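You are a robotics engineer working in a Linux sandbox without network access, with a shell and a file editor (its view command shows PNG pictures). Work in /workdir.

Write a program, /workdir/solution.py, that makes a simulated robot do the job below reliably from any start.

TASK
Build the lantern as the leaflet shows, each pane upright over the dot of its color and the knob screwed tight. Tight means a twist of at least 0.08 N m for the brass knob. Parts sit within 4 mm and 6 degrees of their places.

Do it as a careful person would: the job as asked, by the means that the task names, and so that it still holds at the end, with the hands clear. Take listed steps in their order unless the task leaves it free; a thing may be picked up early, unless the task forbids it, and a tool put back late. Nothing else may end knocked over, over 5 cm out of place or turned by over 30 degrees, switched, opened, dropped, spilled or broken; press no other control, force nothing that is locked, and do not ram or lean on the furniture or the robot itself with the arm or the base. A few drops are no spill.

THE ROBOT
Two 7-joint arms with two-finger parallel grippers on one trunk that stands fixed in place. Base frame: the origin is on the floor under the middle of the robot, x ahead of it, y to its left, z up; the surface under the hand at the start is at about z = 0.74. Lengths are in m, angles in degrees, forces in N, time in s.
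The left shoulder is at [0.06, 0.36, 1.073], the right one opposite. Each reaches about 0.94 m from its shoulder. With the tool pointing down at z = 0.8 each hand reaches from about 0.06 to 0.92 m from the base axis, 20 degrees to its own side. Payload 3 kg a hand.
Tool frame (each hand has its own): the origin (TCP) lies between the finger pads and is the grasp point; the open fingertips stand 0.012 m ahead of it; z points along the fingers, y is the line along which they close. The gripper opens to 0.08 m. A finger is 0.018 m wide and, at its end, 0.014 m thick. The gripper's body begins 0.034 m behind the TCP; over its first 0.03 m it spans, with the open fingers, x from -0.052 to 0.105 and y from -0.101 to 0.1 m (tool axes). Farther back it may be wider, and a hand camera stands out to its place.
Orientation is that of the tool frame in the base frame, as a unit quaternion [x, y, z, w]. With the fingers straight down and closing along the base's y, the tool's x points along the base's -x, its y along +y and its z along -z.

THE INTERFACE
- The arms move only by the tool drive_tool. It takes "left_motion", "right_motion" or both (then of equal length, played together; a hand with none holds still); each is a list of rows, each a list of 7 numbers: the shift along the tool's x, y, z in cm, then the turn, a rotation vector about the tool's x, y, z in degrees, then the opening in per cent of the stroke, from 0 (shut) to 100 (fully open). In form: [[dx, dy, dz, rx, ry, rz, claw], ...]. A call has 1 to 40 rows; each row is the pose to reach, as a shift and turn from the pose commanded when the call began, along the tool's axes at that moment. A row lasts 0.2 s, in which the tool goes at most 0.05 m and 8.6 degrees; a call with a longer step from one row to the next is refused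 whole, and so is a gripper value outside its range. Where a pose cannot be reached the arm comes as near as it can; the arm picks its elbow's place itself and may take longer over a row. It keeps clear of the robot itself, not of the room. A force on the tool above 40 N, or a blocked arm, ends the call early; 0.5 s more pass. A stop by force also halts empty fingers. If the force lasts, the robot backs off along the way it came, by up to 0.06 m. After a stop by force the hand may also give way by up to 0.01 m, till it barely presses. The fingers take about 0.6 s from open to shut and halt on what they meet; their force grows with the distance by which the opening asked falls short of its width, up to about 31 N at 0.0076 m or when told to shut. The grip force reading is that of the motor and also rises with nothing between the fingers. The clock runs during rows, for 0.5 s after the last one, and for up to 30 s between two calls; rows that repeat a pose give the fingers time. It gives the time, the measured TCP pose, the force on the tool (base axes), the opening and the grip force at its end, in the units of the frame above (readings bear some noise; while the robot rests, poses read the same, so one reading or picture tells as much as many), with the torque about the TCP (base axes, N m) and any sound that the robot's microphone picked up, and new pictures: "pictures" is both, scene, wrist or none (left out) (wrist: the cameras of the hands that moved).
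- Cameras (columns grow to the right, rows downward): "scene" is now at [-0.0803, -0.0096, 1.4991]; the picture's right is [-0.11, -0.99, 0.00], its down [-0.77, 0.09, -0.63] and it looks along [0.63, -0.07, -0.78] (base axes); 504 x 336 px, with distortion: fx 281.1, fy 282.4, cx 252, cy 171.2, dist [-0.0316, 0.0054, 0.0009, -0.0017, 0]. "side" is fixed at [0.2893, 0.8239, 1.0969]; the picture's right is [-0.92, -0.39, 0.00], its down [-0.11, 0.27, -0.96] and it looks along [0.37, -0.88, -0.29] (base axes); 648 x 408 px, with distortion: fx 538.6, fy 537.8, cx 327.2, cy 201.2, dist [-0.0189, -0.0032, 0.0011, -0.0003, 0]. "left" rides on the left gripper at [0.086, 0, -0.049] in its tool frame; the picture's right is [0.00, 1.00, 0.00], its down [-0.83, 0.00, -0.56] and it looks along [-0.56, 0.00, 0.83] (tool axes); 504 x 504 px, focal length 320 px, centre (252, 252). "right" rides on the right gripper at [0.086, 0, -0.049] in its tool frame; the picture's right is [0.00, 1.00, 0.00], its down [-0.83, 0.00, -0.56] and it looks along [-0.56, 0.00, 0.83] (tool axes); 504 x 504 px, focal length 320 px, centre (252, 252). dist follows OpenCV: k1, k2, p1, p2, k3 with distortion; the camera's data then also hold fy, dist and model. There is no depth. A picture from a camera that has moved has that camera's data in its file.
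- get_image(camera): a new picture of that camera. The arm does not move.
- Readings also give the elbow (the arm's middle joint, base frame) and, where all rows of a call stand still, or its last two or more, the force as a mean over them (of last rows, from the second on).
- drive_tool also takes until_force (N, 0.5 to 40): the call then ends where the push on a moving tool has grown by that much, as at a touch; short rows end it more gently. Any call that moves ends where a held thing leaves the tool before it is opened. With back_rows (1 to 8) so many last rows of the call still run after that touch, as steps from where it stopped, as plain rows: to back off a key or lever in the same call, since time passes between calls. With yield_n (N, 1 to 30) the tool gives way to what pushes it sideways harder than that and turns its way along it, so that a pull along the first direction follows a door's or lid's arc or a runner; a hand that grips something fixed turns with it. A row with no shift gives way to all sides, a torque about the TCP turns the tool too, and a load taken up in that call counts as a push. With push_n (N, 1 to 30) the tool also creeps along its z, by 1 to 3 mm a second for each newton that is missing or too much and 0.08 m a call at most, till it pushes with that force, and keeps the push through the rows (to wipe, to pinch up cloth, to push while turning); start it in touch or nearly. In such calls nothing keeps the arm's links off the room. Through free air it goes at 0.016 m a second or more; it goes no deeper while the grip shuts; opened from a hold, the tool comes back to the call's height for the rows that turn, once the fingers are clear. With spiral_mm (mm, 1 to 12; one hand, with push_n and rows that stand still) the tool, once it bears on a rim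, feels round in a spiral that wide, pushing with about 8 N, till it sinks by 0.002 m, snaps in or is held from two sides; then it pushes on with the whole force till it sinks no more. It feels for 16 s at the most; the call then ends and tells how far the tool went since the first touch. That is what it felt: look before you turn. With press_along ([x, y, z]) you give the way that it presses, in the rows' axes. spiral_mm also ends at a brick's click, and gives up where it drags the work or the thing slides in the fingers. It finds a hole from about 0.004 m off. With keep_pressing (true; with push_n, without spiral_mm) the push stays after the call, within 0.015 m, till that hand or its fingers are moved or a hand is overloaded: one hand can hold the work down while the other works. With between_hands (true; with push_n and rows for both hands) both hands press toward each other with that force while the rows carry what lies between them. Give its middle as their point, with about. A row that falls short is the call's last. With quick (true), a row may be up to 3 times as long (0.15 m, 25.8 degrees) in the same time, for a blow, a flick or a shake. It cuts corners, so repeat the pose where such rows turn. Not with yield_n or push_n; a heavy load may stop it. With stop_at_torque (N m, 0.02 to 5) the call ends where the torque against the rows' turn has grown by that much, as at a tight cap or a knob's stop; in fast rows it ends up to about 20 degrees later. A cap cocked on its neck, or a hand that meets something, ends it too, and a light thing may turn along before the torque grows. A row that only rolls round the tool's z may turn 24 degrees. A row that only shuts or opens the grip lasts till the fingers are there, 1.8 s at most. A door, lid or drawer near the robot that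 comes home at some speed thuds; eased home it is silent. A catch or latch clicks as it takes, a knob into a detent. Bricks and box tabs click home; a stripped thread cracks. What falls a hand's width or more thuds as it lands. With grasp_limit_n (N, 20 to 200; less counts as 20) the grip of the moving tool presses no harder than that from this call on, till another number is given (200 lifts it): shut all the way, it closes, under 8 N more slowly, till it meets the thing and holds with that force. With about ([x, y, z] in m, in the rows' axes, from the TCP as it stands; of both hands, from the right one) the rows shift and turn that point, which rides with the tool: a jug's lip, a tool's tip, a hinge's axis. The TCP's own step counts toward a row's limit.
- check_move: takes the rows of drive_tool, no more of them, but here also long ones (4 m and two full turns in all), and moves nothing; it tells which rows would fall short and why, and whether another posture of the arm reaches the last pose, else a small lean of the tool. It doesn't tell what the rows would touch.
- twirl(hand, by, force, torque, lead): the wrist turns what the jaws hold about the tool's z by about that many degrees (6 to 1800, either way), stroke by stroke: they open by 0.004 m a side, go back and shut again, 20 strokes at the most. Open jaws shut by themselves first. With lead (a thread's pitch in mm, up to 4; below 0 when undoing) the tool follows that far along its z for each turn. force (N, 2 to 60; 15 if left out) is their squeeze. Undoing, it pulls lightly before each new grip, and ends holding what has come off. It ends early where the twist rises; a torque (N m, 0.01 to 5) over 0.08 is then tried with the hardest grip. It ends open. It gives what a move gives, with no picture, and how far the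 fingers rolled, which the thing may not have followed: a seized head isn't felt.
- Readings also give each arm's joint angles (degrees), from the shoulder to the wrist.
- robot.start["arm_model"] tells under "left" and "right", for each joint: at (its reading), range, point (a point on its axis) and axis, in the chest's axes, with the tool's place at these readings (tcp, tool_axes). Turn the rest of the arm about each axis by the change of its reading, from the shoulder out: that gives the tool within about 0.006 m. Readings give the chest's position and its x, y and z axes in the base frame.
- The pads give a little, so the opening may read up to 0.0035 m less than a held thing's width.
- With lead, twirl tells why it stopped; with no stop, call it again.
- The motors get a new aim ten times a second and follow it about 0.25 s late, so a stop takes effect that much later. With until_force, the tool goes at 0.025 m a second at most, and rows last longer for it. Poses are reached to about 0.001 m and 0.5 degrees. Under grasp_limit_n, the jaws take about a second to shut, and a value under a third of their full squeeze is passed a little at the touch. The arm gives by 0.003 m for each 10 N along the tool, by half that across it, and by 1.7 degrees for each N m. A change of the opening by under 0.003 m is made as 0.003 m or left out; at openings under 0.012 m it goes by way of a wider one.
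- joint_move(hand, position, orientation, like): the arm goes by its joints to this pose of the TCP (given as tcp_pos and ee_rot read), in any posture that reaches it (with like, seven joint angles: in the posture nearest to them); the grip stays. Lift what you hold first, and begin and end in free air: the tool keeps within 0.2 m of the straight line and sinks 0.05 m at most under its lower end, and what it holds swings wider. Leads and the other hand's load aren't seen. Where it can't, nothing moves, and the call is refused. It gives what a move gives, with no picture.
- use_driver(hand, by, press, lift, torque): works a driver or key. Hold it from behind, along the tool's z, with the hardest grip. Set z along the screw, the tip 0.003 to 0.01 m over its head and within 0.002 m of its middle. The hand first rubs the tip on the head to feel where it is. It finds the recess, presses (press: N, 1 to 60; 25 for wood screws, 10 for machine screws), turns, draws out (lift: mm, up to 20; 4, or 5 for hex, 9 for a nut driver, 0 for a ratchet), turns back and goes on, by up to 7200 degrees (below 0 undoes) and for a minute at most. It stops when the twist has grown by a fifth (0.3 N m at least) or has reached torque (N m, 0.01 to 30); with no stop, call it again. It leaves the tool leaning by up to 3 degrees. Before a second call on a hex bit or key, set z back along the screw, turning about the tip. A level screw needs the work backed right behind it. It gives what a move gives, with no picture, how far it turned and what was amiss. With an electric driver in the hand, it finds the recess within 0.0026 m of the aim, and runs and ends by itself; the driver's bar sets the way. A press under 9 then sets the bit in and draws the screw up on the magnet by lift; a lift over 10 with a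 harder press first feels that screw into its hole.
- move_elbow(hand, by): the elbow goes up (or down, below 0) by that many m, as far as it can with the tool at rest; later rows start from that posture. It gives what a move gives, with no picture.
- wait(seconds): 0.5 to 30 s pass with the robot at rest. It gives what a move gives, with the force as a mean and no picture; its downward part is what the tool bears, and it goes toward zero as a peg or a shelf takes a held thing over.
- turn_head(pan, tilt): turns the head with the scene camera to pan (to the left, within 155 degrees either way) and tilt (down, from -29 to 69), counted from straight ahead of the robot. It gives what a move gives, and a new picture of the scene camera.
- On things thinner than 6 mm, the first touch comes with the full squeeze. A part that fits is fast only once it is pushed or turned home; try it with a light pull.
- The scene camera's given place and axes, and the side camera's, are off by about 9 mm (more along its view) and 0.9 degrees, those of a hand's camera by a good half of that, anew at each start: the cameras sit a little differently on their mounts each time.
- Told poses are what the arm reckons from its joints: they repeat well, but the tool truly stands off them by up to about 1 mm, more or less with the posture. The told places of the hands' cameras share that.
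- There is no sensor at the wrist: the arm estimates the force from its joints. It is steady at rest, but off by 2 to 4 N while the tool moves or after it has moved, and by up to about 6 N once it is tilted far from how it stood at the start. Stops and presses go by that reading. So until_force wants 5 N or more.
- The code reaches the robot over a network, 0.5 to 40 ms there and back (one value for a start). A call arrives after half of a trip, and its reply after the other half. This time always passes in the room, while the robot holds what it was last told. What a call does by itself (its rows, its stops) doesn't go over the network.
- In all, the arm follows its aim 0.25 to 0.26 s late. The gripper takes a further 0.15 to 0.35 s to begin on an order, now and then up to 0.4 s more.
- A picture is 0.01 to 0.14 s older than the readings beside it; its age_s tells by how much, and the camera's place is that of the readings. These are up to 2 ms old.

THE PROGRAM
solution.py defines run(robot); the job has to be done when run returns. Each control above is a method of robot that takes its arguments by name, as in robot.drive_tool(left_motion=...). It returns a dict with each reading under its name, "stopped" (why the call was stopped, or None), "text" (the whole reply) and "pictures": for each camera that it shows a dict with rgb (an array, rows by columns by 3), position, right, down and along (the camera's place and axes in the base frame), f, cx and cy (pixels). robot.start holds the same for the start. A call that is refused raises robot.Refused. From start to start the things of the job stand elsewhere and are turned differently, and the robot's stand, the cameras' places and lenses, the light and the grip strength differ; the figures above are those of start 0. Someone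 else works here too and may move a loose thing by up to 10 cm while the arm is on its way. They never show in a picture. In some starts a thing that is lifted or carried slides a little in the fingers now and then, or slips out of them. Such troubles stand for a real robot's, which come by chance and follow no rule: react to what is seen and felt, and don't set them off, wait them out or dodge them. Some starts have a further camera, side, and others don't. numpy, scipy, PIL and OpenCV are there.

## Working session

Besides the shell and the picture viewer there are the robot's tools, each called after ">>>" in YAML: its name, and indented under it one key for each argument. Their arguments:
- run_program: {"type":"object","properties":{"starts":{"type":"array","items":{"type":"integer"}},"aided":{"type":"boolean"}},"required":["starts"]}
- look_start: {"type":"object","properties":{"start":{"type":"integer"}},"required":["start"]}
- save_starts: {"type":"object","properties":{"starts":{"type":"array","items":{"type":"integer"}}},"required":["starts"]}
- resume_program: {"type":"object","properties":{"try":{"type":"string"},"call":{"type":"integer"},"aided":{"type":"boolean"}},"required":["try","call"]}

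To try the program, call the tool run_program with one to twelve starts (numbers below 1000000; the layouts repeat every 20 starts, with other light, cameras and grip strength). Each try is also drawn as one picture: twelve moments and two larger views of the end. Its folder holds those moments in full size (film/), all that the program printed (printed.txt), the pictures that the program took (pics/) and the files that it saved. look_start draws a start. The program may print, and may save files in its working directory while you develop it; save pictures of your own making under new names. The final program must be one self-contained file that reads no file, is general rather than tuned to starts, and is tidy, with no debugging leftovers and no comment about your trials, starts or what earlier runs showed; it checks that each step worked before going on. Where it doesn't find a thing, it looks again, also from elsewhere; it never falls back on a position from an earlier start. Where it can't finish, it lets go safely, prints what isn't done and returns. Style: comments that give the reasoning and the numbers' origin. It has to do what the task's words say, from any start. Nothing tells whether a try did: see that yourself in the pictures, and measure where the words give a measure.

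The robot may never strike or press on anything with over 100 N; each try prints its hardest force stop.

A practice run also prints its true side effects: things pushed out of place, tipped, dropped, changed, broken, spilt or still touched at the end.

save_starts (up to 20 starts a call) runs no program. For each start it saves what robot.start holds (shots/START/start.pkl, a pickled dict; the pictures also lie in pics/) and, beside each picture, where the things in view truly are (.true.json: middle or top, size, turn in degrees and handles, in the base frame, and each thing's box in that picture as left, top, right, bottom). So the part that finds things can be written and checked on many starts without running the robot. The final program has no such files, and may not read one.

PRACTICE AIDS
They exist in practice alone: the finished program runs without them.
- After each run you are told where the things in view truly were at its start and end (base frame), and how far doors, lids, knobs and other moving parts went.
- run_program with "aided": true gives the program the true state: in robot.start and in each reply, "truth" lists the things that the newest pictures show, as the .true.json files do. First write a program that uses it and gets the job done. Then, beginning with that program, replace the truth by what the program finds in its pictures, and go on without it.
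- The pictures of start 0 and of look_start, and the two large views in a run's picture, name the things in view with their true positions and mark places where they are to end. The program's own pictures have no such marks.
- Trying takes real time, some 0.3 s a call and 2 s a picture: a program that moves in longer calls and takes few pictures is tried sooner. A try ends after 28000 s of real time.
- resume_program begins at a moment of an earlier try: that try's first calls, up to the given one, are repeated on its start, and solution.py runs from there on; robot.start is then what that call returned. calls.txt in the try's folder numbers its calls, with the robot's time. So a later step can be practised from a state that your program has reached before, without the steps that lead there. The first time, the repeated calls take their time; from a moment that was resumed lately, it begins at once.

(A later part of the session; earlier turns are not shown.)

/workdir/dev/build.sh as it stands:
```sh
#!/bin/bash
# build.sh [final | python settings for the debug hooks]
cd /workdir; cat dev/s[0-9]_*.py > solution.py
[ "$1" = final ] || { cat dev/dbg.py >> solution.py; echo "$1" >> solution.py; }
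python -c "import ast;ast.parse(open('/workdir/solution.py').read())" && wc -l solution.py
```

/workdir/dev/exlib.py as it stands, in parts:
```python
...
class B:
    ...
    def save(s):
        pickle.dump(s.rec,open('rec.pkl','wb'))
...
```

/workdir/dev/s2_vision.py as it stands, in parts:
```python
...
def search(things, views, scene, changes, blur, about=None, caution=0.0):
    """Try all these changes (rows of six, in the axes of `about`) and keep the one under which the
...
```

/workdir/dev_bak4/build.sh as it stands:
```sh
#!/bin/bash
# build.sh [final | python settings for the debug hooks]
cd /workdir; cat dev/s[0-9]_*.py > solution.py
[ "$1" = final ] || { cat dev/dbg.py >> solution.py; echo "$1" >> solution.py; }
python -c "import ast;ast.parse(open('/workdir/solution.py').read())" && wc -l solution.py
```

View /tmp/a.png

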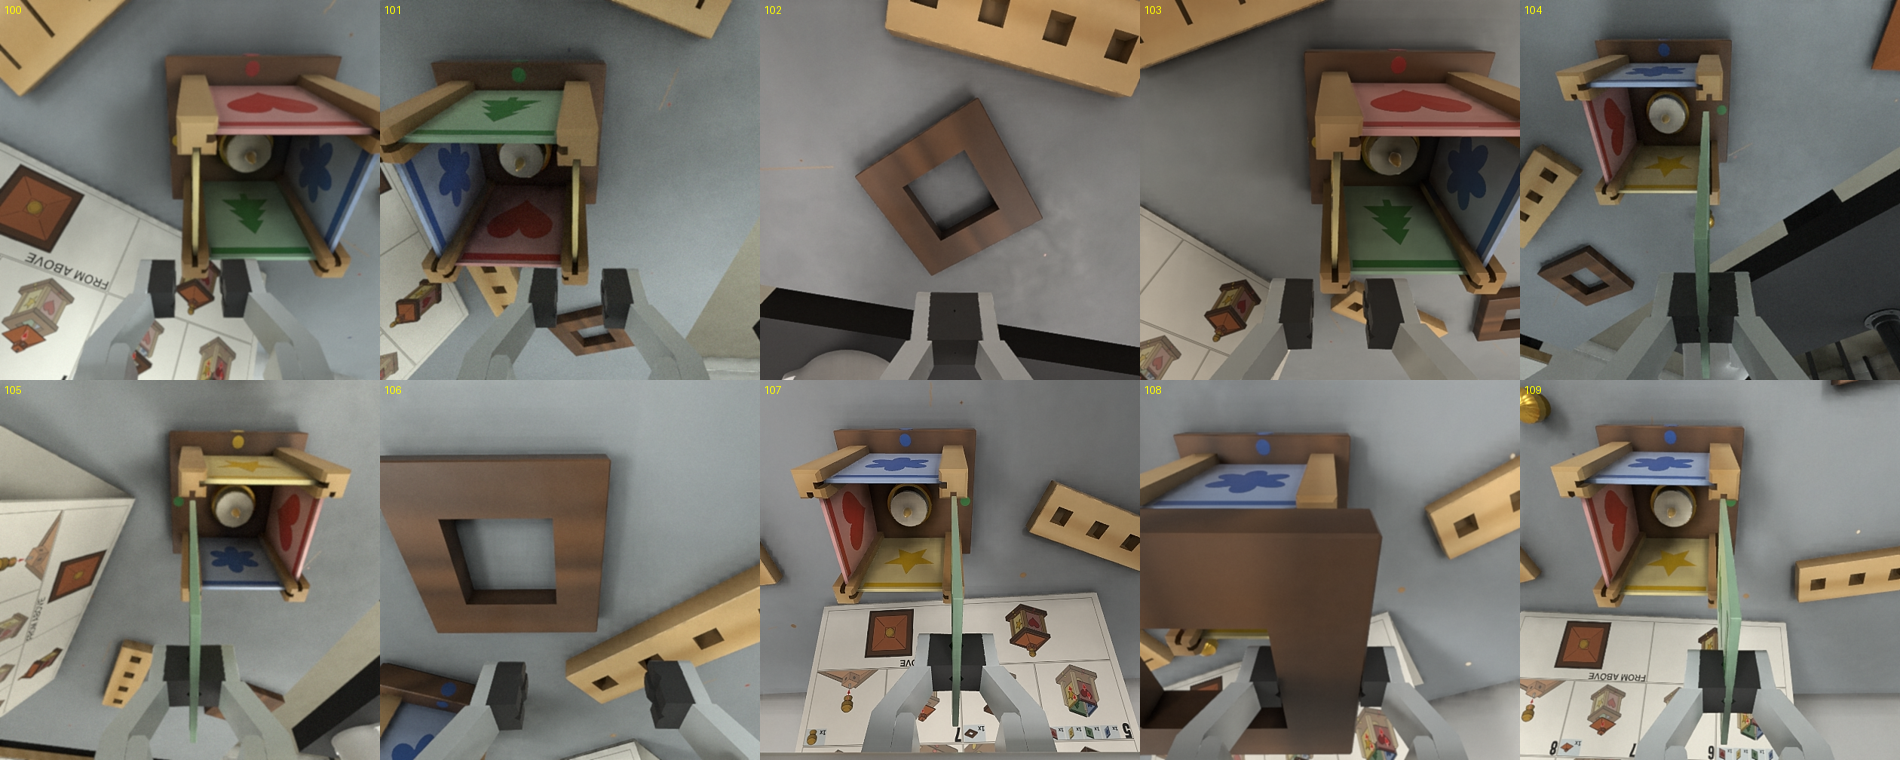

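>>> run_program:
  starts: [110,111,112,113,114,115,116,117,118,119]

```text
start 110: the program ran to its end; ended at 837 s after 494 calls; force stops 0; side effects: none; picture: runs/059_start110/film.png
truly, at the start (base frame, m): lantern base middle [0.677, -0.016, 0.752], turned -91.0 degrees; brass cup middle [0.483, 0.01, 0.75], turned 103.0 degrees; battery tea light middle [0.54, -0.096, 0.763], turned -96.0 degrees; grooved post middle [0.695, 0.246, 0.807], turned -89.0 degrees; grooved post middle [0.696, 0.196, 0.807], turned -179.0 degrees; grooved post middle [0.697, 0.146, 0.807], turned -89.0 degrees; grooved post middle [0.699, 0.096, 0.807], turned -179.0 degrees; red heart pane middle [0.659, -0.275, 0.794], turned -125.0 degrees; yellow star pane middle [0.593, -0.229, 0.794], turned -125.0 degrees; green fir pane middle [0.691, -0.298, 0.794], turned -125.0 degrees; blue flower pane middle [0.626, -0.252, 0.794], turned -125.0 degrees; top frame middle [0.531, 0.201, 0.749], turned -96.0 degrees; copper roof middle [0.665, -0.504, 0.771], turned 45.0 degrees; brass knob middle [0.433, -0.275, 0.755], turned 107.0 degrees; post block middle [0.697, 0.171, 0.75], turned -89.0 degrees; pane block middle [0.642, -0.264, 0.749], turned -125.0 degrees
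truly, at the end (base frame, m): lantern base middle [0.677, -0.017, 0.752], turned -94.0 degrees; brass cup middle [0.677, -0.017, 0.768], turned 86.0 degrees; battery tea light middle [0.677, -0.017, 0.785], turned -106.0 degrees; grooved post middle [0.628, -0.06, 0.809], turned -4.0 degrees; grooved post middle [0.726, 0.026, 0.809], turned 176.0 degrees; grooved post middle [0.634, 0.032, 0.809], turned -95.0 degrees; grooved post middle [0.719, -0.066, 0.809], turned 86.0 degrees; red heart pane middle [0.631, -0.013, 0.813], turned -94.0 degrees; yellow star pane middle [0.673, -0.063, 0.813], turned 175.0 degrees; green fir pane middle [0.722, -0.021, 0.813], turned -94.0 degrees; blue flower pane middle [0.68, 0.029, 0.813], turned 176.0 degrees; top frame middle [0.677, -0.017, 0.872], turned -94.0 degrees; copper roof middle [0.677, -0.017, 0.904], turned 87.0 degrees; brass knob middle [0.677, -0.017, 0.941], turned 118.0 degrees
The lantern is built, and its knob is tight.

start 111: the program ran to its end; ended at 674 s after 468 calls; force stops 0; side effects: none; picture: runs/059_start111/film.png
truly, at the start (base frame, m): lantern base middle [0.54, -0.12, 0.752], turned 140.0 degrees; brass cup middle [0.547, 0.023, 0.75], turned -74.0 degrees; battery tea light middle [0.711, -0.161, 0.763], turned 159.0 degrees; grooved post middle [0.699, 0.197, 0.807], turned -87.0 degrees; grooved post middle [0.701, 0.147, 0.807], turned -177.0 degrees; grooved post middle [0.703, 0.098, 0.807], turned -87.0 degrees; grooved post middle [0.706, 0.048, 0.807], turned -177.0 degrees; red heart pane middle [0.679, -0.366, 0.794], turned -96.0 degrees; yellow star pane middle [0.6, -0.357, 0.794], turned -96.0 degrees; green fir pane middle [0.719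, -0.371, 0.794], turned -96.0 degrees; blue flower pane middle [0.64, -0.362, 0.794], turned -96.0 degrees; top frame middle [0.493, 0.214, 0.749], turned 154.0 degrees; copper roof middle [0.482, -0.463, 0.771], turned -110.0 degrees; brass knob middle [0.397, -0.076, 0.755], turned 177.0 degrees; post block middle [0.702, 0.122, 0.75], turned -87.0 degrees; pane block middle [0.66, -0.364, 0.749], turned -96.0 degrees
truly, at the end (base frame, m): lantern base middle [0.54, -0.12, 0.752], turned 140.0 degrees; brass cup middle [0.541, -0.119, 0.768], turned -85.0 degrees; battery tea light middle [0.541, -0.119, 0.785], turned 152.0 degrees; grooved post middle [0.476, -0.126, 0.809], turned -40.0 degrees; grooved post middle [0.605, -0.114, 0.809], turned 140.0 degrees; grooved post middle [0.535, -0.055, 0.809], turned -130.0 degrees; grooved post middle [0.546, -0.185, 0.809], turned 50.0 degrees; red heart pane middle [0.685, -0.366, 0.803], turned -96.0 degrees; yellow star pane middle [0.505, -0.09, 0.813], turned -130.0 degrees; green fir pane middle [0.702, -0.37, 0.794], turned -96.0 degrees; blue flower pane middle [0.576, -0.148, 0.813], turned -130.0 degrees; top frame middle [0.493, 0.214, 0.749], turned 154.0 degrees; copper roof middle [0.482, -0.463, 0.771], turned -110.0 degrees; brass knob middle [0.397, -0.076, 0.755], turned 177.0 degrees; pane block middle [0.638, -0.362, 0.749], turned -96.0 degrees
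Stopped: no hand can get at the red pane.
Not set in: red pane, green pane, top frame, roof, knob.

start 112: the program ran to its end; ended at 986 s after 587 calls; force stops 0; side effects: none; picture: runs/059_start112/film.png
truly, at the start (base frame, m): lantern base middle [0.437, 0.015, 0.752], turned 156.0 degrees; brass cup middle [0.448, 0.164, 0.75], turned 173.0 degrees; battery tea light middle [0.694, -0.114, 0.763], turned -154.0 degrees; grooved post middle [0.644, 0.241, 0.807], turned -80.0 degrees; grooved post middle [0.652, 0.191, 0.807], turned -170.0 degrees; grooved post middle [0.661, 0.142, 0.807], turned -80.0 degrees; grooved post middle [0.669, 0.093, 0.807], turned -170.0 degrees; red heart pane middle [0.535, -0.179, 0.794], turned -103.0 degrees; yellow star pane middle [0.457, -0.161, 0.794], turned -103.0 degrees; green fir pane middle [0.574, -0.188, 0.794], turned -103.0 degrees; blue flower pane middle [0.496, -0.17, 0.794], turned -103.0 degrees; top frame middle [0.435, 0.388, 0.749], turned -164.0 degrees; copper roof middle [0.439, -0.451, 0.771], turned -9.0 degrees; brass knob middle [0.653, -0.035, 0.755], turned 14.0 degrees; post block middle [0.657, 0.167, 0.75], turned -80.0 degrees; pane block middle [0.515, -0.174, 0.749], turned -103.0 degrees
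truly, at the end (base frame, m): lantern base middle [0.436, 0.013, 0.752], turned 156.0 degrees; brass cup middle [0.437, 0.013, 0.768], turned 164.0 degrees; battery tea light middle [0.437, 0.014, 0.785], turned -42.0 degrees; grooved post middle [0.376, -0.01, 0.809], turned -25.0 degrees; grooved post middle [0.46, -0.047, 0.809], turned 65.0 degrees; grooved post middle [0.413, 0.074, 0.809], turned -115.0 degrees; grooved post middle [0.497, 0.036, 0.809], turned 155.0 degrees; red heart pane middle [0.456, 0.055, 0.813], turned -25.0 degrees; yellow star pane middle [0.395, 0.033, 0.813], turned -115.0 degrees; green fir pane middle [0.417, -0.029, 0.813], turned -25.0 degrees; blue flower pane middle [0.478, -0.006, 0.813], turned -115.0 degrees; top frame middle [0.436, 0.013, 0.872], turned 156.0 degrees; copper roof middle [0.436, 0.013, 0.904], turned 65.0 degrees; brass knob middle [0.436, 0.013, 0.941], turned 34.0 degrees
The lantern is built, and its knob is tight.

start 113: the program ran to its end; ended at 841 s after 504 calls; force stops 1, the hardest at 40 N; side effects: none; picture: runs/059_start113/film.png
truly, at the start (base frame, m): lantern base middle [0.688, -0.024, 0.752], turned 1.0 degrees; brass cup middle [0.7, 0.108, 0.75], turned 12.0 degrees; battery tea light middle [0.468, -0.454, 0.763], turned 94.0 degrees; grooved post middle [0.751, 0.351, 0.807], turned -120.0 degrees; grooved post middle [0.726, 0.307, 0.807], turned 150.0 degrees; grooved post middle [0.701, 0.264, 0.807], turned -120.0 degrees; grooved post middle [0.676, 0.221, 0.807], turned 150.0 degrees; red heart pane middle [0.705, -0.218, 0.794], turned -88.0 degrees; yellow star pane middle [0.625, -0.22, 0.794], turned -88.0 degrees; green fir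 pane middle [0.745, -0.217, 0.794], turned -88.0 degrees; blue flower pane middle [0.665, -0.219, 0.794], turned -88.0 degrees; top frame middle [0.519, 0.313, 0.749], turned 131.0 degrees; copper roof middle [0.597, -0.411, 0.771], turned 125.0 degrees; brass knob middle [0.527, -0.027, 0.755], turned -152.0 degrees; pane block middle [0.685, -0.219, 0.749], turned -88.0 degrees; post block middle [0.713, 0.286, 0.75], turned -120.0 degrees
truly, at the end (base frame, m): lantern base middle [0.687, -0.024, 0.752], turned 0.0 degrees; brass cup middle [0.688, -0.023, 0.768], turned -63.0 degrees; battery tea light middle [0.688, -0.023, 0.785], turned 140.0 degrees; grooved post middle [0.641, 0.022, 0.809], turned -90.0 degrees; grooved post middle [0.733, 0.023, 0.809], turned -180.0 degrees; grooved post middle [0.642, -0.07, 0.809], turned 0.0 degrees; grooved post middle [0.734, -0.069, 0.809], turned 90.0 degrees; red heart pane middle [0.687, -0.07, 0.813], turned 180.0 degrees; yellow star pane middle [0.733, -0.024, 0.813], turned -90.0 degrees; green fir pane middle [0.687, 0.022, 0.813], turned -180.0 degrees; blue flower pane middle [0.641, -0.024, 0.813], turned -90.0 degrees; top frame middle [0.688, -0.024, 0.872], turned 90.0 degrees; copper roof middle [0.687, -0.024, 0.904], turned 180.0 degrees; brass knob middle [0.687, -0.024, 0.941], turned -92.0 degrees
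The lantern is built, and its knob is tight.

start 114: the program ran to its end; ended at 849 s after 504 calls; force stops 0; side effects: none; picture: runs/059_start114/film.png
truly, at the start (base frame, m): lantern base middle [0.607, -0.001, 0.752], turned -56.0 degrees; brass cup middle [0.704, 0.223, 0.75], turned 12.0 degrees; battery tea light middle [0.426, -0.112, 0.763], turned -79.0 degrees; grooved post middle [0.527, 0.338, 0.807], turned -76.0 degrees; grooved post middle [0.539, 0.289, 0.807], turned -166.0 degrees; grooved post middle [0.551, 0.241, 0.807], turned -76.0 degrees; grooved post middle [0.563, 0.192, 0.807], turned -166.0 degrees; red heart pane middle [0.52, -0.267, 0.794], turned -69.0 degrees; yellow star pane middle [0.446, -0.296, 0.794], turned -69.0 degrees; green fir pane middle [0.558, -0.252, 0.794], turned -69.0 degrees; blue flower pane middle [0.483, -0.281, 0.794], turned -69.0 degrees; top frame middle [0.403, 0.185, 0.749], turned -88.0 degrees; copper roof middle [0.582, -0.473, 0.771], turned -19.0 degrees; brass knob middle [0.394, 0.017, 0.755], turned 14.0 degrees; post block middle [0.545, 0.265, 0.75], turned -76.0 degrees; pane block middle [0.502, -0.274, 0.749], turned -69.0 degrees
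truly, at the end (base frame, m): lantern base middle [0.608, -0.001, 0.752], turned -55.0 degrees; brass cup middle [0.608, -0.001, 0.768], turned -4.0 degrees; battery tea light middle [0.608, 0.0, 0.785], turned -74.0 degrees; grooved post middle [0.597, -0.065, 0.809], turned 35.0 degrees; grooved post middle [0.672, -0.011, 0.809], turned 125.0 degrees; grooved post middle [0.544, 0.01, 0.809], turned -55.0 degrees; grooved post middle [0.619, 0.064, 0.809], turned -145.0 degrees; red heart pane middle [0.57, -0.027, 0.813], turned -55.0 degrees; yellow star pane middle [0.634, -0.038, 0.813], turned -145.0 degrees; green fir pane middle [0.646, 0.026, 0.813], turned -55.0 degrees; blue flower pane middle [0.581, 0.037, 0.813], turned -145.0 degrees; top frame middle [0.608, -0.001, 0.872], turned -55.0 degrees; copper roof middle [0.608, -0.001, 0.904], turned -54.0 degrees; brass knob middle [0.608, -0.001, 0.941], turned 5.0 degrees; pane block middle [0.502, -0.274, 0.749], turned -69.0 degrees; post block middle [0.545, 0.265, 0.75], turned -76.0 degrees
The lantern is built, and its knob is tight.

start 115: the program ran to its end; ended at 833 s after 501 calls; force stops 0; side effects: none; picture: runs/059_start115/film.png
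truly, at the start (base frame, m): lantern base middle [0.599, -0.067, 0.752], turned 63.0 degrees; brass cup middle [0.396, -0.125, 0.75], turned -36.0 degrees; battery tea light middle [0.419, -0.52, 0.763], turned 160.0 degrees; grooved post middle [0.676, 0.264, 0.807], turned -116.0 degrees; grooved post middle [0.653, 0.219, 0.807], turned 154.0 degrees; grooved post middle [0.631, 0.175, 0.807], turned -116.0 degrees; grooved post middle [0.609, 0.13, 0.807], turned 154.0 degrees; red heart pane middle [0.598, -0.352, 0.794], turned -87.0 degrees; yellow star pane middle [0.518, -0.357, 0.794], turned -87.0 degrees; green fir pane middle [0.638, -0.35, 0.794], turned -87.0 degrees; blue flower pane middle [0.558, -0.354, 0.794], turned -87.0 degrees; top frame middle [0.432, 0.193, 0.749], turned 155.0 degrees; copper roof middle [0.423, -0.33, 0.771], turned -95.0 degrees; brass knob middle [0.456, -0.041, 0.755], turned -109.0 degrees; post block middle [0.642, 0.197, 0.75], turned -116.0 degrees; pane block middle [0.578, -0.353, 0.749], turned -87.0 degrees
truly, at the end (base frame, m): lantern base middle [0.599, -0.065, 0.752], turned 63.0 degrees; brass cup middle [0.599, -0.065, 0.768], turned -35.0 degrees; battery tea light middle [0.599, -0.065, 0.785], turned -137.0 degrees; grooved post middle [0.578, -0.004, 0.809], turned -117.0 degrees; grooved post middle [0.661, -0.045, 0.809], turned 153.0 degrees; grooved post middle [0.537, -0.086, 0.809], turned -27.0 degrees; grooved post middle [0.62, -0.127, 0.809], turned 63.0 degrees; red heart pane middle [0.64, -0.086, 0.813], turned -117.0 degrees; yellow star pane middle [0.62, -0.025, 0.813], turned -27.0 degrees; green fir pane middle [0.558, -0.044, 0.813], turned -117.0 degrees; blue flower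 pane middle [0.579, -0.107, 0.813], turned -27.0 degrees; top frame middle [0.599, -0.066, 0.872], turned 153.0 degrees; copper roof middle [0.6, -0.065, 0.904], turned -117.0 degrees; brass knob middle [0.6, -0.065, 0.941], turned 179.0 degrees; pane block middle [0.578, -0.353, 0.749], turned -87.0 degrees
The lantern is built, and its knob is tight.

start 116: the program ran to its end; ended at 1069 s after 665 calls; force stops 0; side effects: none; picture: runs/059_start116/film.png
truly, at the start (base frame, m): lantern base middle [0.495, 0.044, 0.752], turned 20.0 degrees; brass cup middle [0.423, -0.106, 0.75], turned 67.0 degrees; battery tea light middle [0.338, -0.17, 0.763], turned -55.0 degrees; grooved post middle [0.599, 0.323, 0.807], turned -64.0 degrees; grooved post middle [0.621, 0.278, 0.807], turned -154.0 degrees; grooved post middle [0.643, 0.233, 0.807], turned -64.0 degrees; grooved post middle [0.665, 0.188, 0.807], turned -154.0 degrees; red heart pane middle [0.61, -0.211, 0.794], turned -113.0 degrees; yellow star pane middle [0.537, -0.179, 0.794], turned -113.0 degrees; green fir pane middle [0.647, -0.227, 0.794], turned -113.0 degrees; blue flower pane middle [0.574, -0.195, 0.794], turned -113.0 degrees; top frame middle [0.474, 0.351, 0.749], turned -88.0 degrees; copper roof middle [0.468, -0.416, 0.771], turned -142.0 degrees; brass knob middle [0.428, -0.185, 0.755], turned -29.0 degrees; pane block middle [0.592, -0.203, 0.749], turned -113.0 degrees; post block middle [0.632, 0.256, 0.75], turned -64.0 degrees
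truly, at the end (base frame, m): lantern base middle [0.496, 0.045, 0.752], turned 20.0 degrees; brass cup middle [0.496, 0.045, 0.768], turned 87.0 degrees; battery tea light middle [0.496, 0.044, 0.785], turned -36.0 degrees; grooved post middle [0.468, -0.014, 0.809], turned 20.0 degrees; grooved post middle [0.555, 0.017, 0.809], turned 110.0 degrees; grooved post middle [0.437, 0.072, 0.809], turned -71.0 degrees; grooved post middle [0.523, 0.103, 0.809], turned -160.0 degrees; red heart pane middle [0.511, 0.001, 0.813], turned -161.0 degrees; yellow star pane middle [0.539, 0.06, 0.813], turned -71.0 degrees; green fir pane middle [0.48, 0.088, 0.813], turned -161.0 degrees; blue flower pane middle [0.452, 0.029, 0.813], turned -71.0 degrees; top frame middle [0.496, 0.044, 0.872], turned -70.0 degrees; copper roof middle [0.496, 0.045, 0.904], turned -71.0 degrees; brass knob middle [0.496, 0.045, 0.941], turned -11.0 degrees
The lantern is built, and its knob is tight.

start 117: the program ran to its end; ended at 827 s after 512 calls; force stops 0; side effects: none; picture: runs/059_start117/film.png
truly, at the start (base frame, m): lantern base middle [0.645, 0.057, 0.752], turned -104.0 degrees; brass cup middle [0.469, 0.122, 0.75], turned -125.0 degrees; battery tea light middle [0.414, 0.201, 0.763], turned 56.0 degrees; grooved post middle [0.666, 0.37, 0.807], turned -77.0 degrees; grooved post middle [0.677, 0.322, 0.807], turned -167.0 degrees; grooved post middle [0.688, 0.273, 0.807], turned -77.0 degrees; grooved post middle [0.699, 0.224, 0.807], turned -167.0 degrees; red heart pane middle [0.545, -0.176, 0.794], turned -121.0 degrees; yellow star pane middle [0.477, -0.135, 0.794], turned -121.0 degrees; green fir pane middle [0.58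, -0.196, 0.794], turned -121.0 degrees; blue flower pane middle [0.511, -0.156, 0.794], turned -121.0 degrees; top frame middle [0.501, 0.326, 0.749], turned 106.0 degrees; copper roof middle [0.687, -0.354, 0.771], turned 68.0 degrees; brass knob middle [0.509, -0.037, 0.755], turned -20.0 degrees; pane block middle [0.528, -0.166, 0.749], turned -121.0 degrees; post block middle [0.682, 0.297, 0.75], turned -77.0 degrees
truly, at the end (base frame, m): lantern base middle [0.644, 0.056, 0.752], turned -105.0 degrees; brass cup middle [0.645, 0.055, 0.768], turned -109.0 degrees; battery tea light middle [0.645, 0.055, 0.785], turned 43.0 degrees; grooved post middle [0.588, 0.023, 0.809], turned -15.0 degrees; grooved post middle [0.677, 0.0, 0.809], turned 75.0 degrees; grooved post middle [0.612, 0.112, 0.809], turned -104.0 degrees; grooved post middle [0.701, 0.089, 0.809], turned 165.0 degrees; red heart pane middle [0.6, 0.067, 0.813], turned -105.0 degrees; yellow star pane middle [0.632, 0.011, 0.813], turned -15.0 degrees; green fir pane middle [0.689, 0.043, 0.813], turned -105.0 degrees; blue flower pane middle [0.656, 0.1, 0.813], turned -15.0 degrees; top frame middle [0.645, 0.055, 0.872], turned 75.0 degrees; copper roof middle [0.644, 0.055, 0.904], turned 75.0 degrees; brass knob middle [0.644, 0.055, 0.941], turned 10.0 degrees
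The lantern is built, and its knob is tight.

start 118: the program ran to its end; ended at 846 s after 485 calls; force stops 0; side effects: none; picture: runs/059_start118/film.png
truly, at the start (base frame, m): lantern base middle [0.702, -0.013, 0.752], turned 86.0 degrees; brass cup middle [0.464, 0.009, 0.75], turned -117.0 degrees; battery tea light middle [0.637, -0.407, 0.763], turned -90.0 degrees; grooved post middle [0.742, 0.256, 0.807], turned -105.0 degrees; grooved post middle [0.729, 0.208, 0.807], turned 165.0 degrees; grooved post middle [0.716, 0.159, 0.807], turned -105.0 degrees; grooved post middle [0.703, 0.111, 0.807], turned 165.0 degrees; red heart pane middle [0.684, -0.19, 0.794], turned -95.0 degrees; yellow star pane middle [0.604, -0.183, 0.794], turned -95.0 degrees; green fir pane middle [0.723, -0.193, 0.794], turned -95.0 degrees; blue flower pane middle [0.644, -0.186, 0.794], turned -95.0 degrees; top frame middle [0.553, 0.228, 0.749], turned 25.0 degrees; copper roof middle [0.57, -0.515, 0.771], turned 20.0 degrees; brass knob middle [0.534, -0.357, 0.755], turned -121.0 degrees; post block middle [0.723, 0.184, 0.75], turned -105.0 degrees; pane block middle [0.664, -0.188, 0.749], turned -95.0 degrees
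truly, at the end (base frame, m): lantern base middle [0.699, -0.015, 0.752], turned 83.0 degrees; brass cup middle [0.699, -0.014, 0.768], turned -123.0 degrees; battery tea light middle [0.7, -0.014, 0.785], turned -52.0 degrees; grooved post middle [0.659, 0.037, 0.809], turned -97.0 degrees; grooved post middle [0.75, 0.026, 0.809], turned 173.0 degrees; grooved post middle [0.648, -0.055, 0.809], turned -7.0 degrees; grooved post middle [0.739, -0.066, 0.809], turned 83.0 degrees; red heart pane middle [0.745, -0.02, 0.813], turned -97.0 degrees; yellow star pane middle [0.705, 0.031, 0.813], turned 173.0 degrees; green fir pane middle [0.653, -0.008, 0.813], turned -97.0 degrees; blue flower pane middle [0.693, -0.06, 0.813], turned 172.0 degrees; top frame middle [0.699, -0.014, 0.872], turned -7.0 degrees; copper roof middle [0.699, -0.015, 0.904], turned 82.0 degrees; brass knob middle [0.699, -0.015, 0.941], turned -98.0 degrees
The lantern is built, and its knob is tight.

start 119: the program ran to its end; ended at 581 s after 427 calls; force stops 0; side effects: none; picture: runs/059_start119/film.png
truly, at the start (base frame, m): lantern base middle [0.576, 0.085, 0.752], turned -55.0 degrees; brass cup middle [0.461, 0.289, 0.75], turned 104.0 degrees; battery tea light middle [0.673, -0.322, 0.763], turned -6.0 degrees; grooved post middle [0.739, 0.416, 0.807], turned -100.0 degrees; grooved post middle [0.731, 0.367, 0.807], turned 170.0 degrees; grooved post middle [0.722, 0.318, 0.807], turned -100.0 degrees; grooved post middle [0.713, 0.268, 0.807], turned 170.0 degrees; red heart pane middle [0.7, -0.195, 0.794], turned -101.0 degrees; yellow star pane middle [0.621, -0.18, 0.794], turned -101.0 degrees; green fir pane middle [0.739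, -0.203, 0.794], turned -101.0 degrees; blue flower pane middle [0.66, -0.188, 0.794], turned -101.0 degrees; top frame middle [0.484, 0.474, 0.749], turned -26.0 degrees; copper roof middle [0.473, -0.257, 0.771], turned 140.0 degrees; brass knob middle [0.572, -0.083, 0.755], turned -130.0 degrees; pane block middle [0.68, -0.192, 0.749], turned -101.0 degrees; post block middle [0.726, 0.342, 0.75], turned -100.0 degrees
truly, at the end (base frame, m): lantern base middle [0.577, 0.084, 0.752], turned -55.0 degrees; brass cup middle [0.577, 0.084, 0.768], turned 93.0 degrees; battery tea light middle [0.577, 0.085, 0.785], turned -1.0 degrees; grooved post middle [0.565, 0.02, 0.809], turned 34.0 degrees; grooved post middle [0.641, 0.072, 0.809], turned 125.0 degrees; grooved post middle [0.513, 0.095, 0.809], turned -55.0 degrees; grooved post middle [0.588, 0.148, 0.809], turned -146.0 degrees; red heart pane middle [0.54, 0.057, 0.813], turned -55.0 degrees; yellow star pane middle [0.603, 0.046, 0.813], turned -145.0 degrees; green fir pane middle [0.805, -0.228, 0.741], turned -102.0 degrees; blue flower pane middle [0.55, 0.122, 0.813], turned -145.0 degrees; top frame middle [0.484, 0.474, 0.749], turned -26.0 degrees; copper roof middle [0.473, -0.257, 0.771], turned 140.0 degrees; brass knob middle [0.572, -0.083, 0.755], turned -130.0 degrees
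Stopped: the right arm is caught in a joint's limit.
Not set in: green pane, top frame, roof, knob.
```

```bash
cd /workdir; cat > /tmp/last.py <<'EOF'
import sys,glob
from PIL import Image,ImageDraw
run,n0,n1=sys.argv[1],int(sys.argv[2]),int(sys.argv[3]); S=int(sys.argv[4]) if len(sys.argv)>4 else 300; W=int(sys.argv[5]) if len(sys.argv)>5 else 6
import re
fs=[f for f in sorted(glob.glob(f'/workdir/runs/{run}/pics/*.png'),key=lambda f:int(re.search(r'/(\d+)_\w+\.png',f).group(1))) if 'left' in f or 'right' in f]
fs=fs[n0:n1 or None]
M=Image.new('RGB',(S*W,S*((len(fs)+W-1)//W)))
for i,f in enumerate(fs):
    im=Image.open(f).convert('RGB').resize((S,S)); ImageDraw.Draw(im).text((4,4),f.split('/')[-1][:-4],fill='yellow'); M.paste(im,(S*(i%W),S*(i//W)))
M.save('/tmp/a.png')
EOF
python /tmp/last.py 059_start111 -30 0 280 6; cp /tmp/a.png /tmp/b.png; python /tmp/last.py 059_start119 -24 0 280 6
```

```text
(no output)
```

View /tmp/b.png

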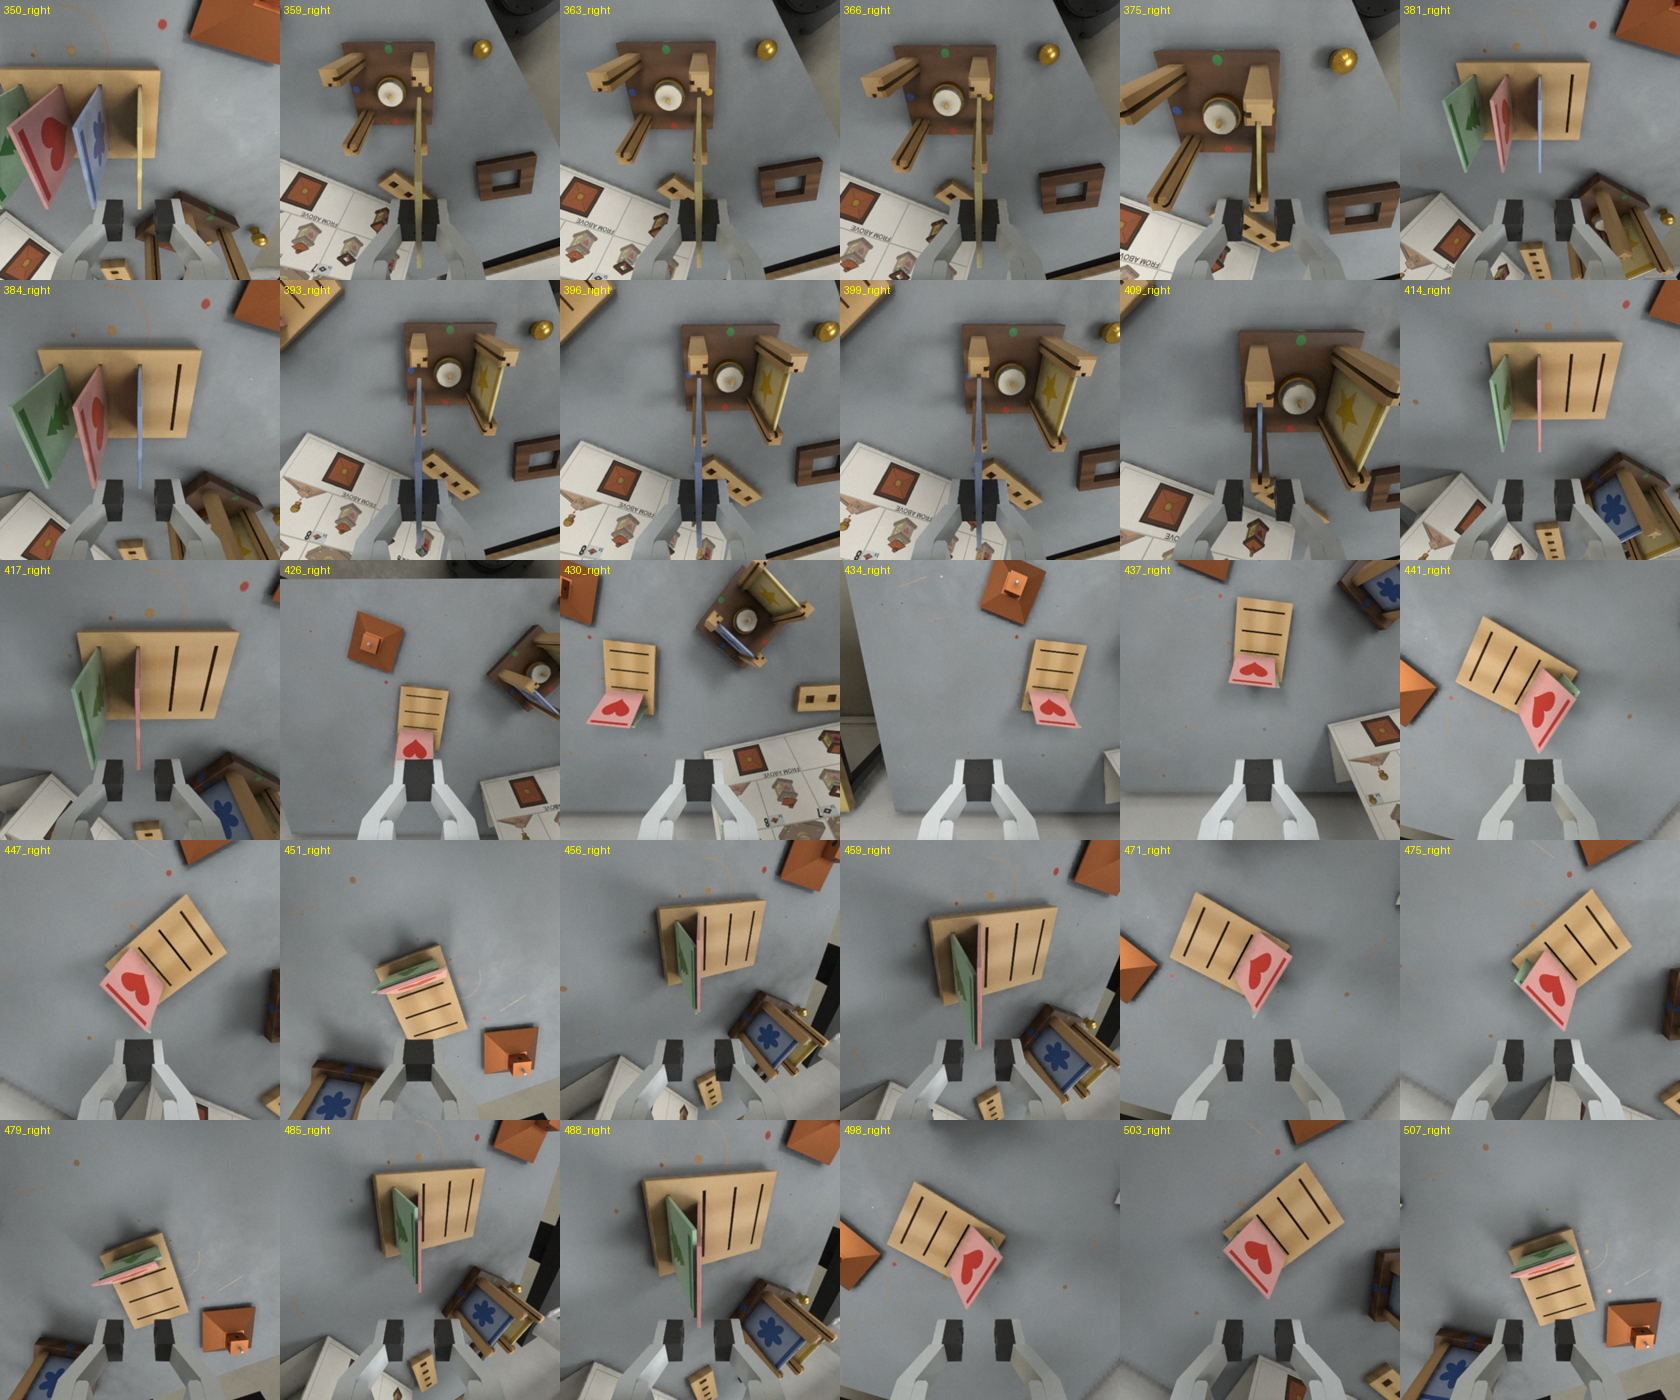

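View /tmp/a.png

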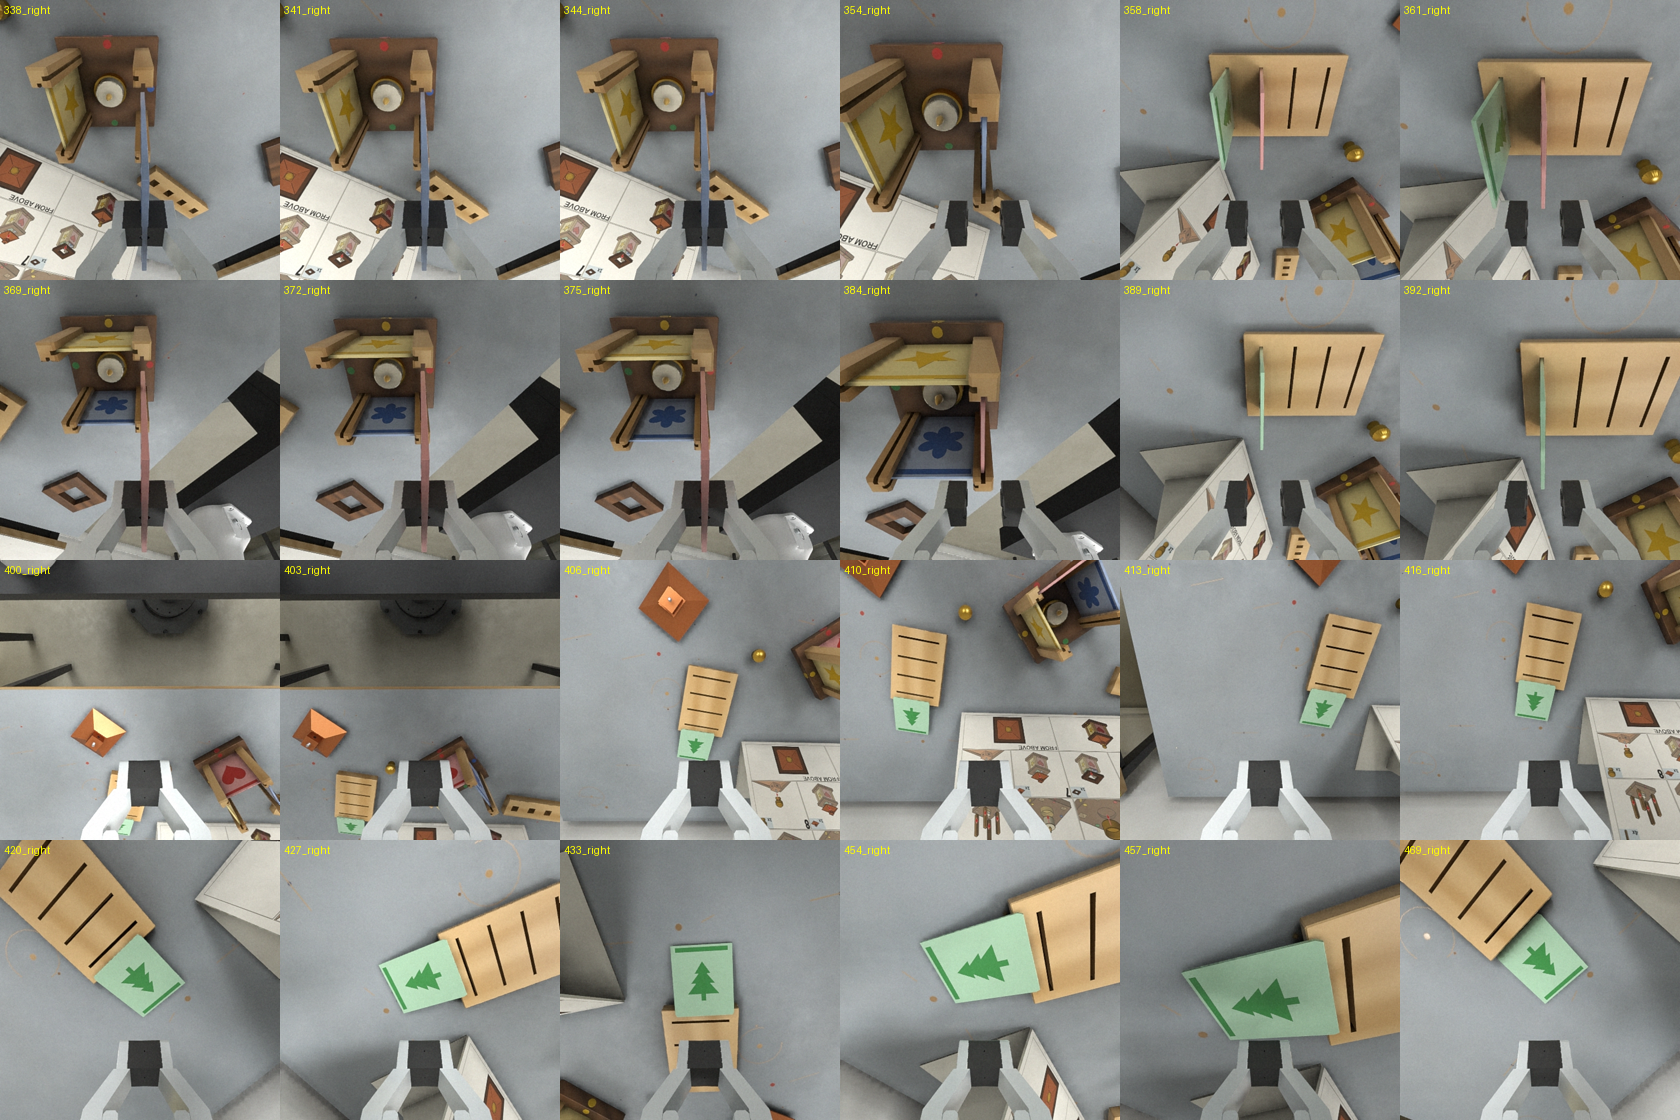

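```bash
cd /workdir; dev/build.sh ""; cat dev/lab.sh dev/l3.py dev/lablib.py
```

```text
2084 solution.py
#!/bin/bash
# lab.sh labfile [state.pkl]: program + debug hooks + a lab routine, with a saved state embedded
cd /workdir; cat dev/s[0-9]_*.py dev/dbg.py > solution.py
[ -n "$2" ] && python -c "
import base64,pickle,sys;b=open('$2','rb').read();print('_STATE=_pk.loads(__import__(\"base64\").b64decode(%r))'%base64.b64encode(b));print('call',pickle.loads(b)['n'],file=sys.stderr)" >> solution.py
cat $1 >> solution.py
python -c "import ast;ast.parse(open('/workdir/solution.py').read())"
def _LAB(robot):
    j=Job(robot); _restore(j); j.let_go()
    j.install(j.next_post)
    j.install(j.next_post)

def flat(x,y,yaw): return upright(x,y,TABLE+1.5*MM,yaw)@nudge(ry=90*DEG)@nudge(rz=90*DEG)@nudge(z=-49*MM)   # its top points along yaw
def find_flat(j,arm,pane,x,y,r=0.015):
    views=[j.look_at(arm,[x,y,TABLE],0.22,0,-25)]
    best=(0,)
    for yaw in range(0,360,30):
        pane.pose=flat(x,y,yaw)
        search([pane],views,j.scene,grid(x=(r,3*MM),y=(r,3*MM),rz=(15*DEG,3*DEG)),1.8,level_at(pane))
        _QUIET.append(1); q=fit([pane],views,j.scene,ON_TABLE,(4,3,2,1.5),level_at(pane)); _QUIET.pop()
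        if q>best[0]: best=q,pane.pose
    pane.pose=best[1]; c=apply(pane.pose,[0,0,.049]); yaw=np.arctan2(pane.pose[1,2],pane.pose[0,2])/DEG
    print('pane %.2f'%best[0],_f(c,4),'%.1f'%yaw); return c,yaw
def F(arm): return _f(arm.reply[arm.name+'_contact_force'])+_f(arm.pose[:3,3]*1000)
def relocate(j,arm,pane,c,r=0.04):
    views=[j.look_at(arm,[c[0],c[1],TABLE],0.24,yaw,-15) for yaw in (-40,40)]
    _QUIET.append(1); q=locate_fallen(pane,views,j.scene,j.table,np.array([c[0],c[1],TABLE]),r); _QUIET.pop()
    print('pane %.2f'%q,_f(pane.middle[:3,3],4),_f(pane.pose[:3,2],3))
    return upright(*pane.at[:2],TABLE,np.arctan2(pane.pose[1,2],pane.pose[0,2])/DEG)
def in_hand(j,arm,pane,foot):
    v=arm.look(); best=(0,); _QUIET.append(1)
    for a in range(0,66,4):
        pane.pose=foot@nudge(ry=(a-90)*DEG)@nudge(rz=90*DEG)
        search([pane],[v],[],grid(x=(.004,.002),y=(.006,.002),z=(.012,.002)),1.5)
        q=fit([pane],[v],[],ASKEW,(4,3,2,1.5),pane.middle)
        if q>best[0]: best=q,pane.pose
    pane.pose=best[1]; _QUIET.pop()
    print('  q %.2f tip %.0f'%(best[0],90-tilt_of(pane.pose)),'edge in tool',_f(apply(inverse(arm.pose),apply(pane.pose,[0,0,.098]))*1000),'w',arm.width,_f(arm.reply['right_contact_force']))
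def true_hold(j,arm,pane,grip):
    v=arm.look(); best=(0,); _QUIET.append(1)
    for rx in range(-8,9,2):
      for z in (-10,0,10):
        pane.pose=arm.pose@nudge(z=z*MM,rx=rx*DEG)@inverse(grip)
        search([pane],[v],[],grid(x=(.004,.002),y=(.002,.0005),z=(.006,.002),ry=(6*DEG,2*DEG)),1.2,arm.pose)
        q=fit([pane],[v],[],ASKEW,(4,3,2,1.5),arm.pose)
        if q>best[0]: best=q,pane.pose
    pane.pose=best[1]; _QUIET.pop(); print('hold %.2f'%best[0],_six(between(np.eye(4),inverse(arm.pose)@pane.pose@grip)),arm.width)
```

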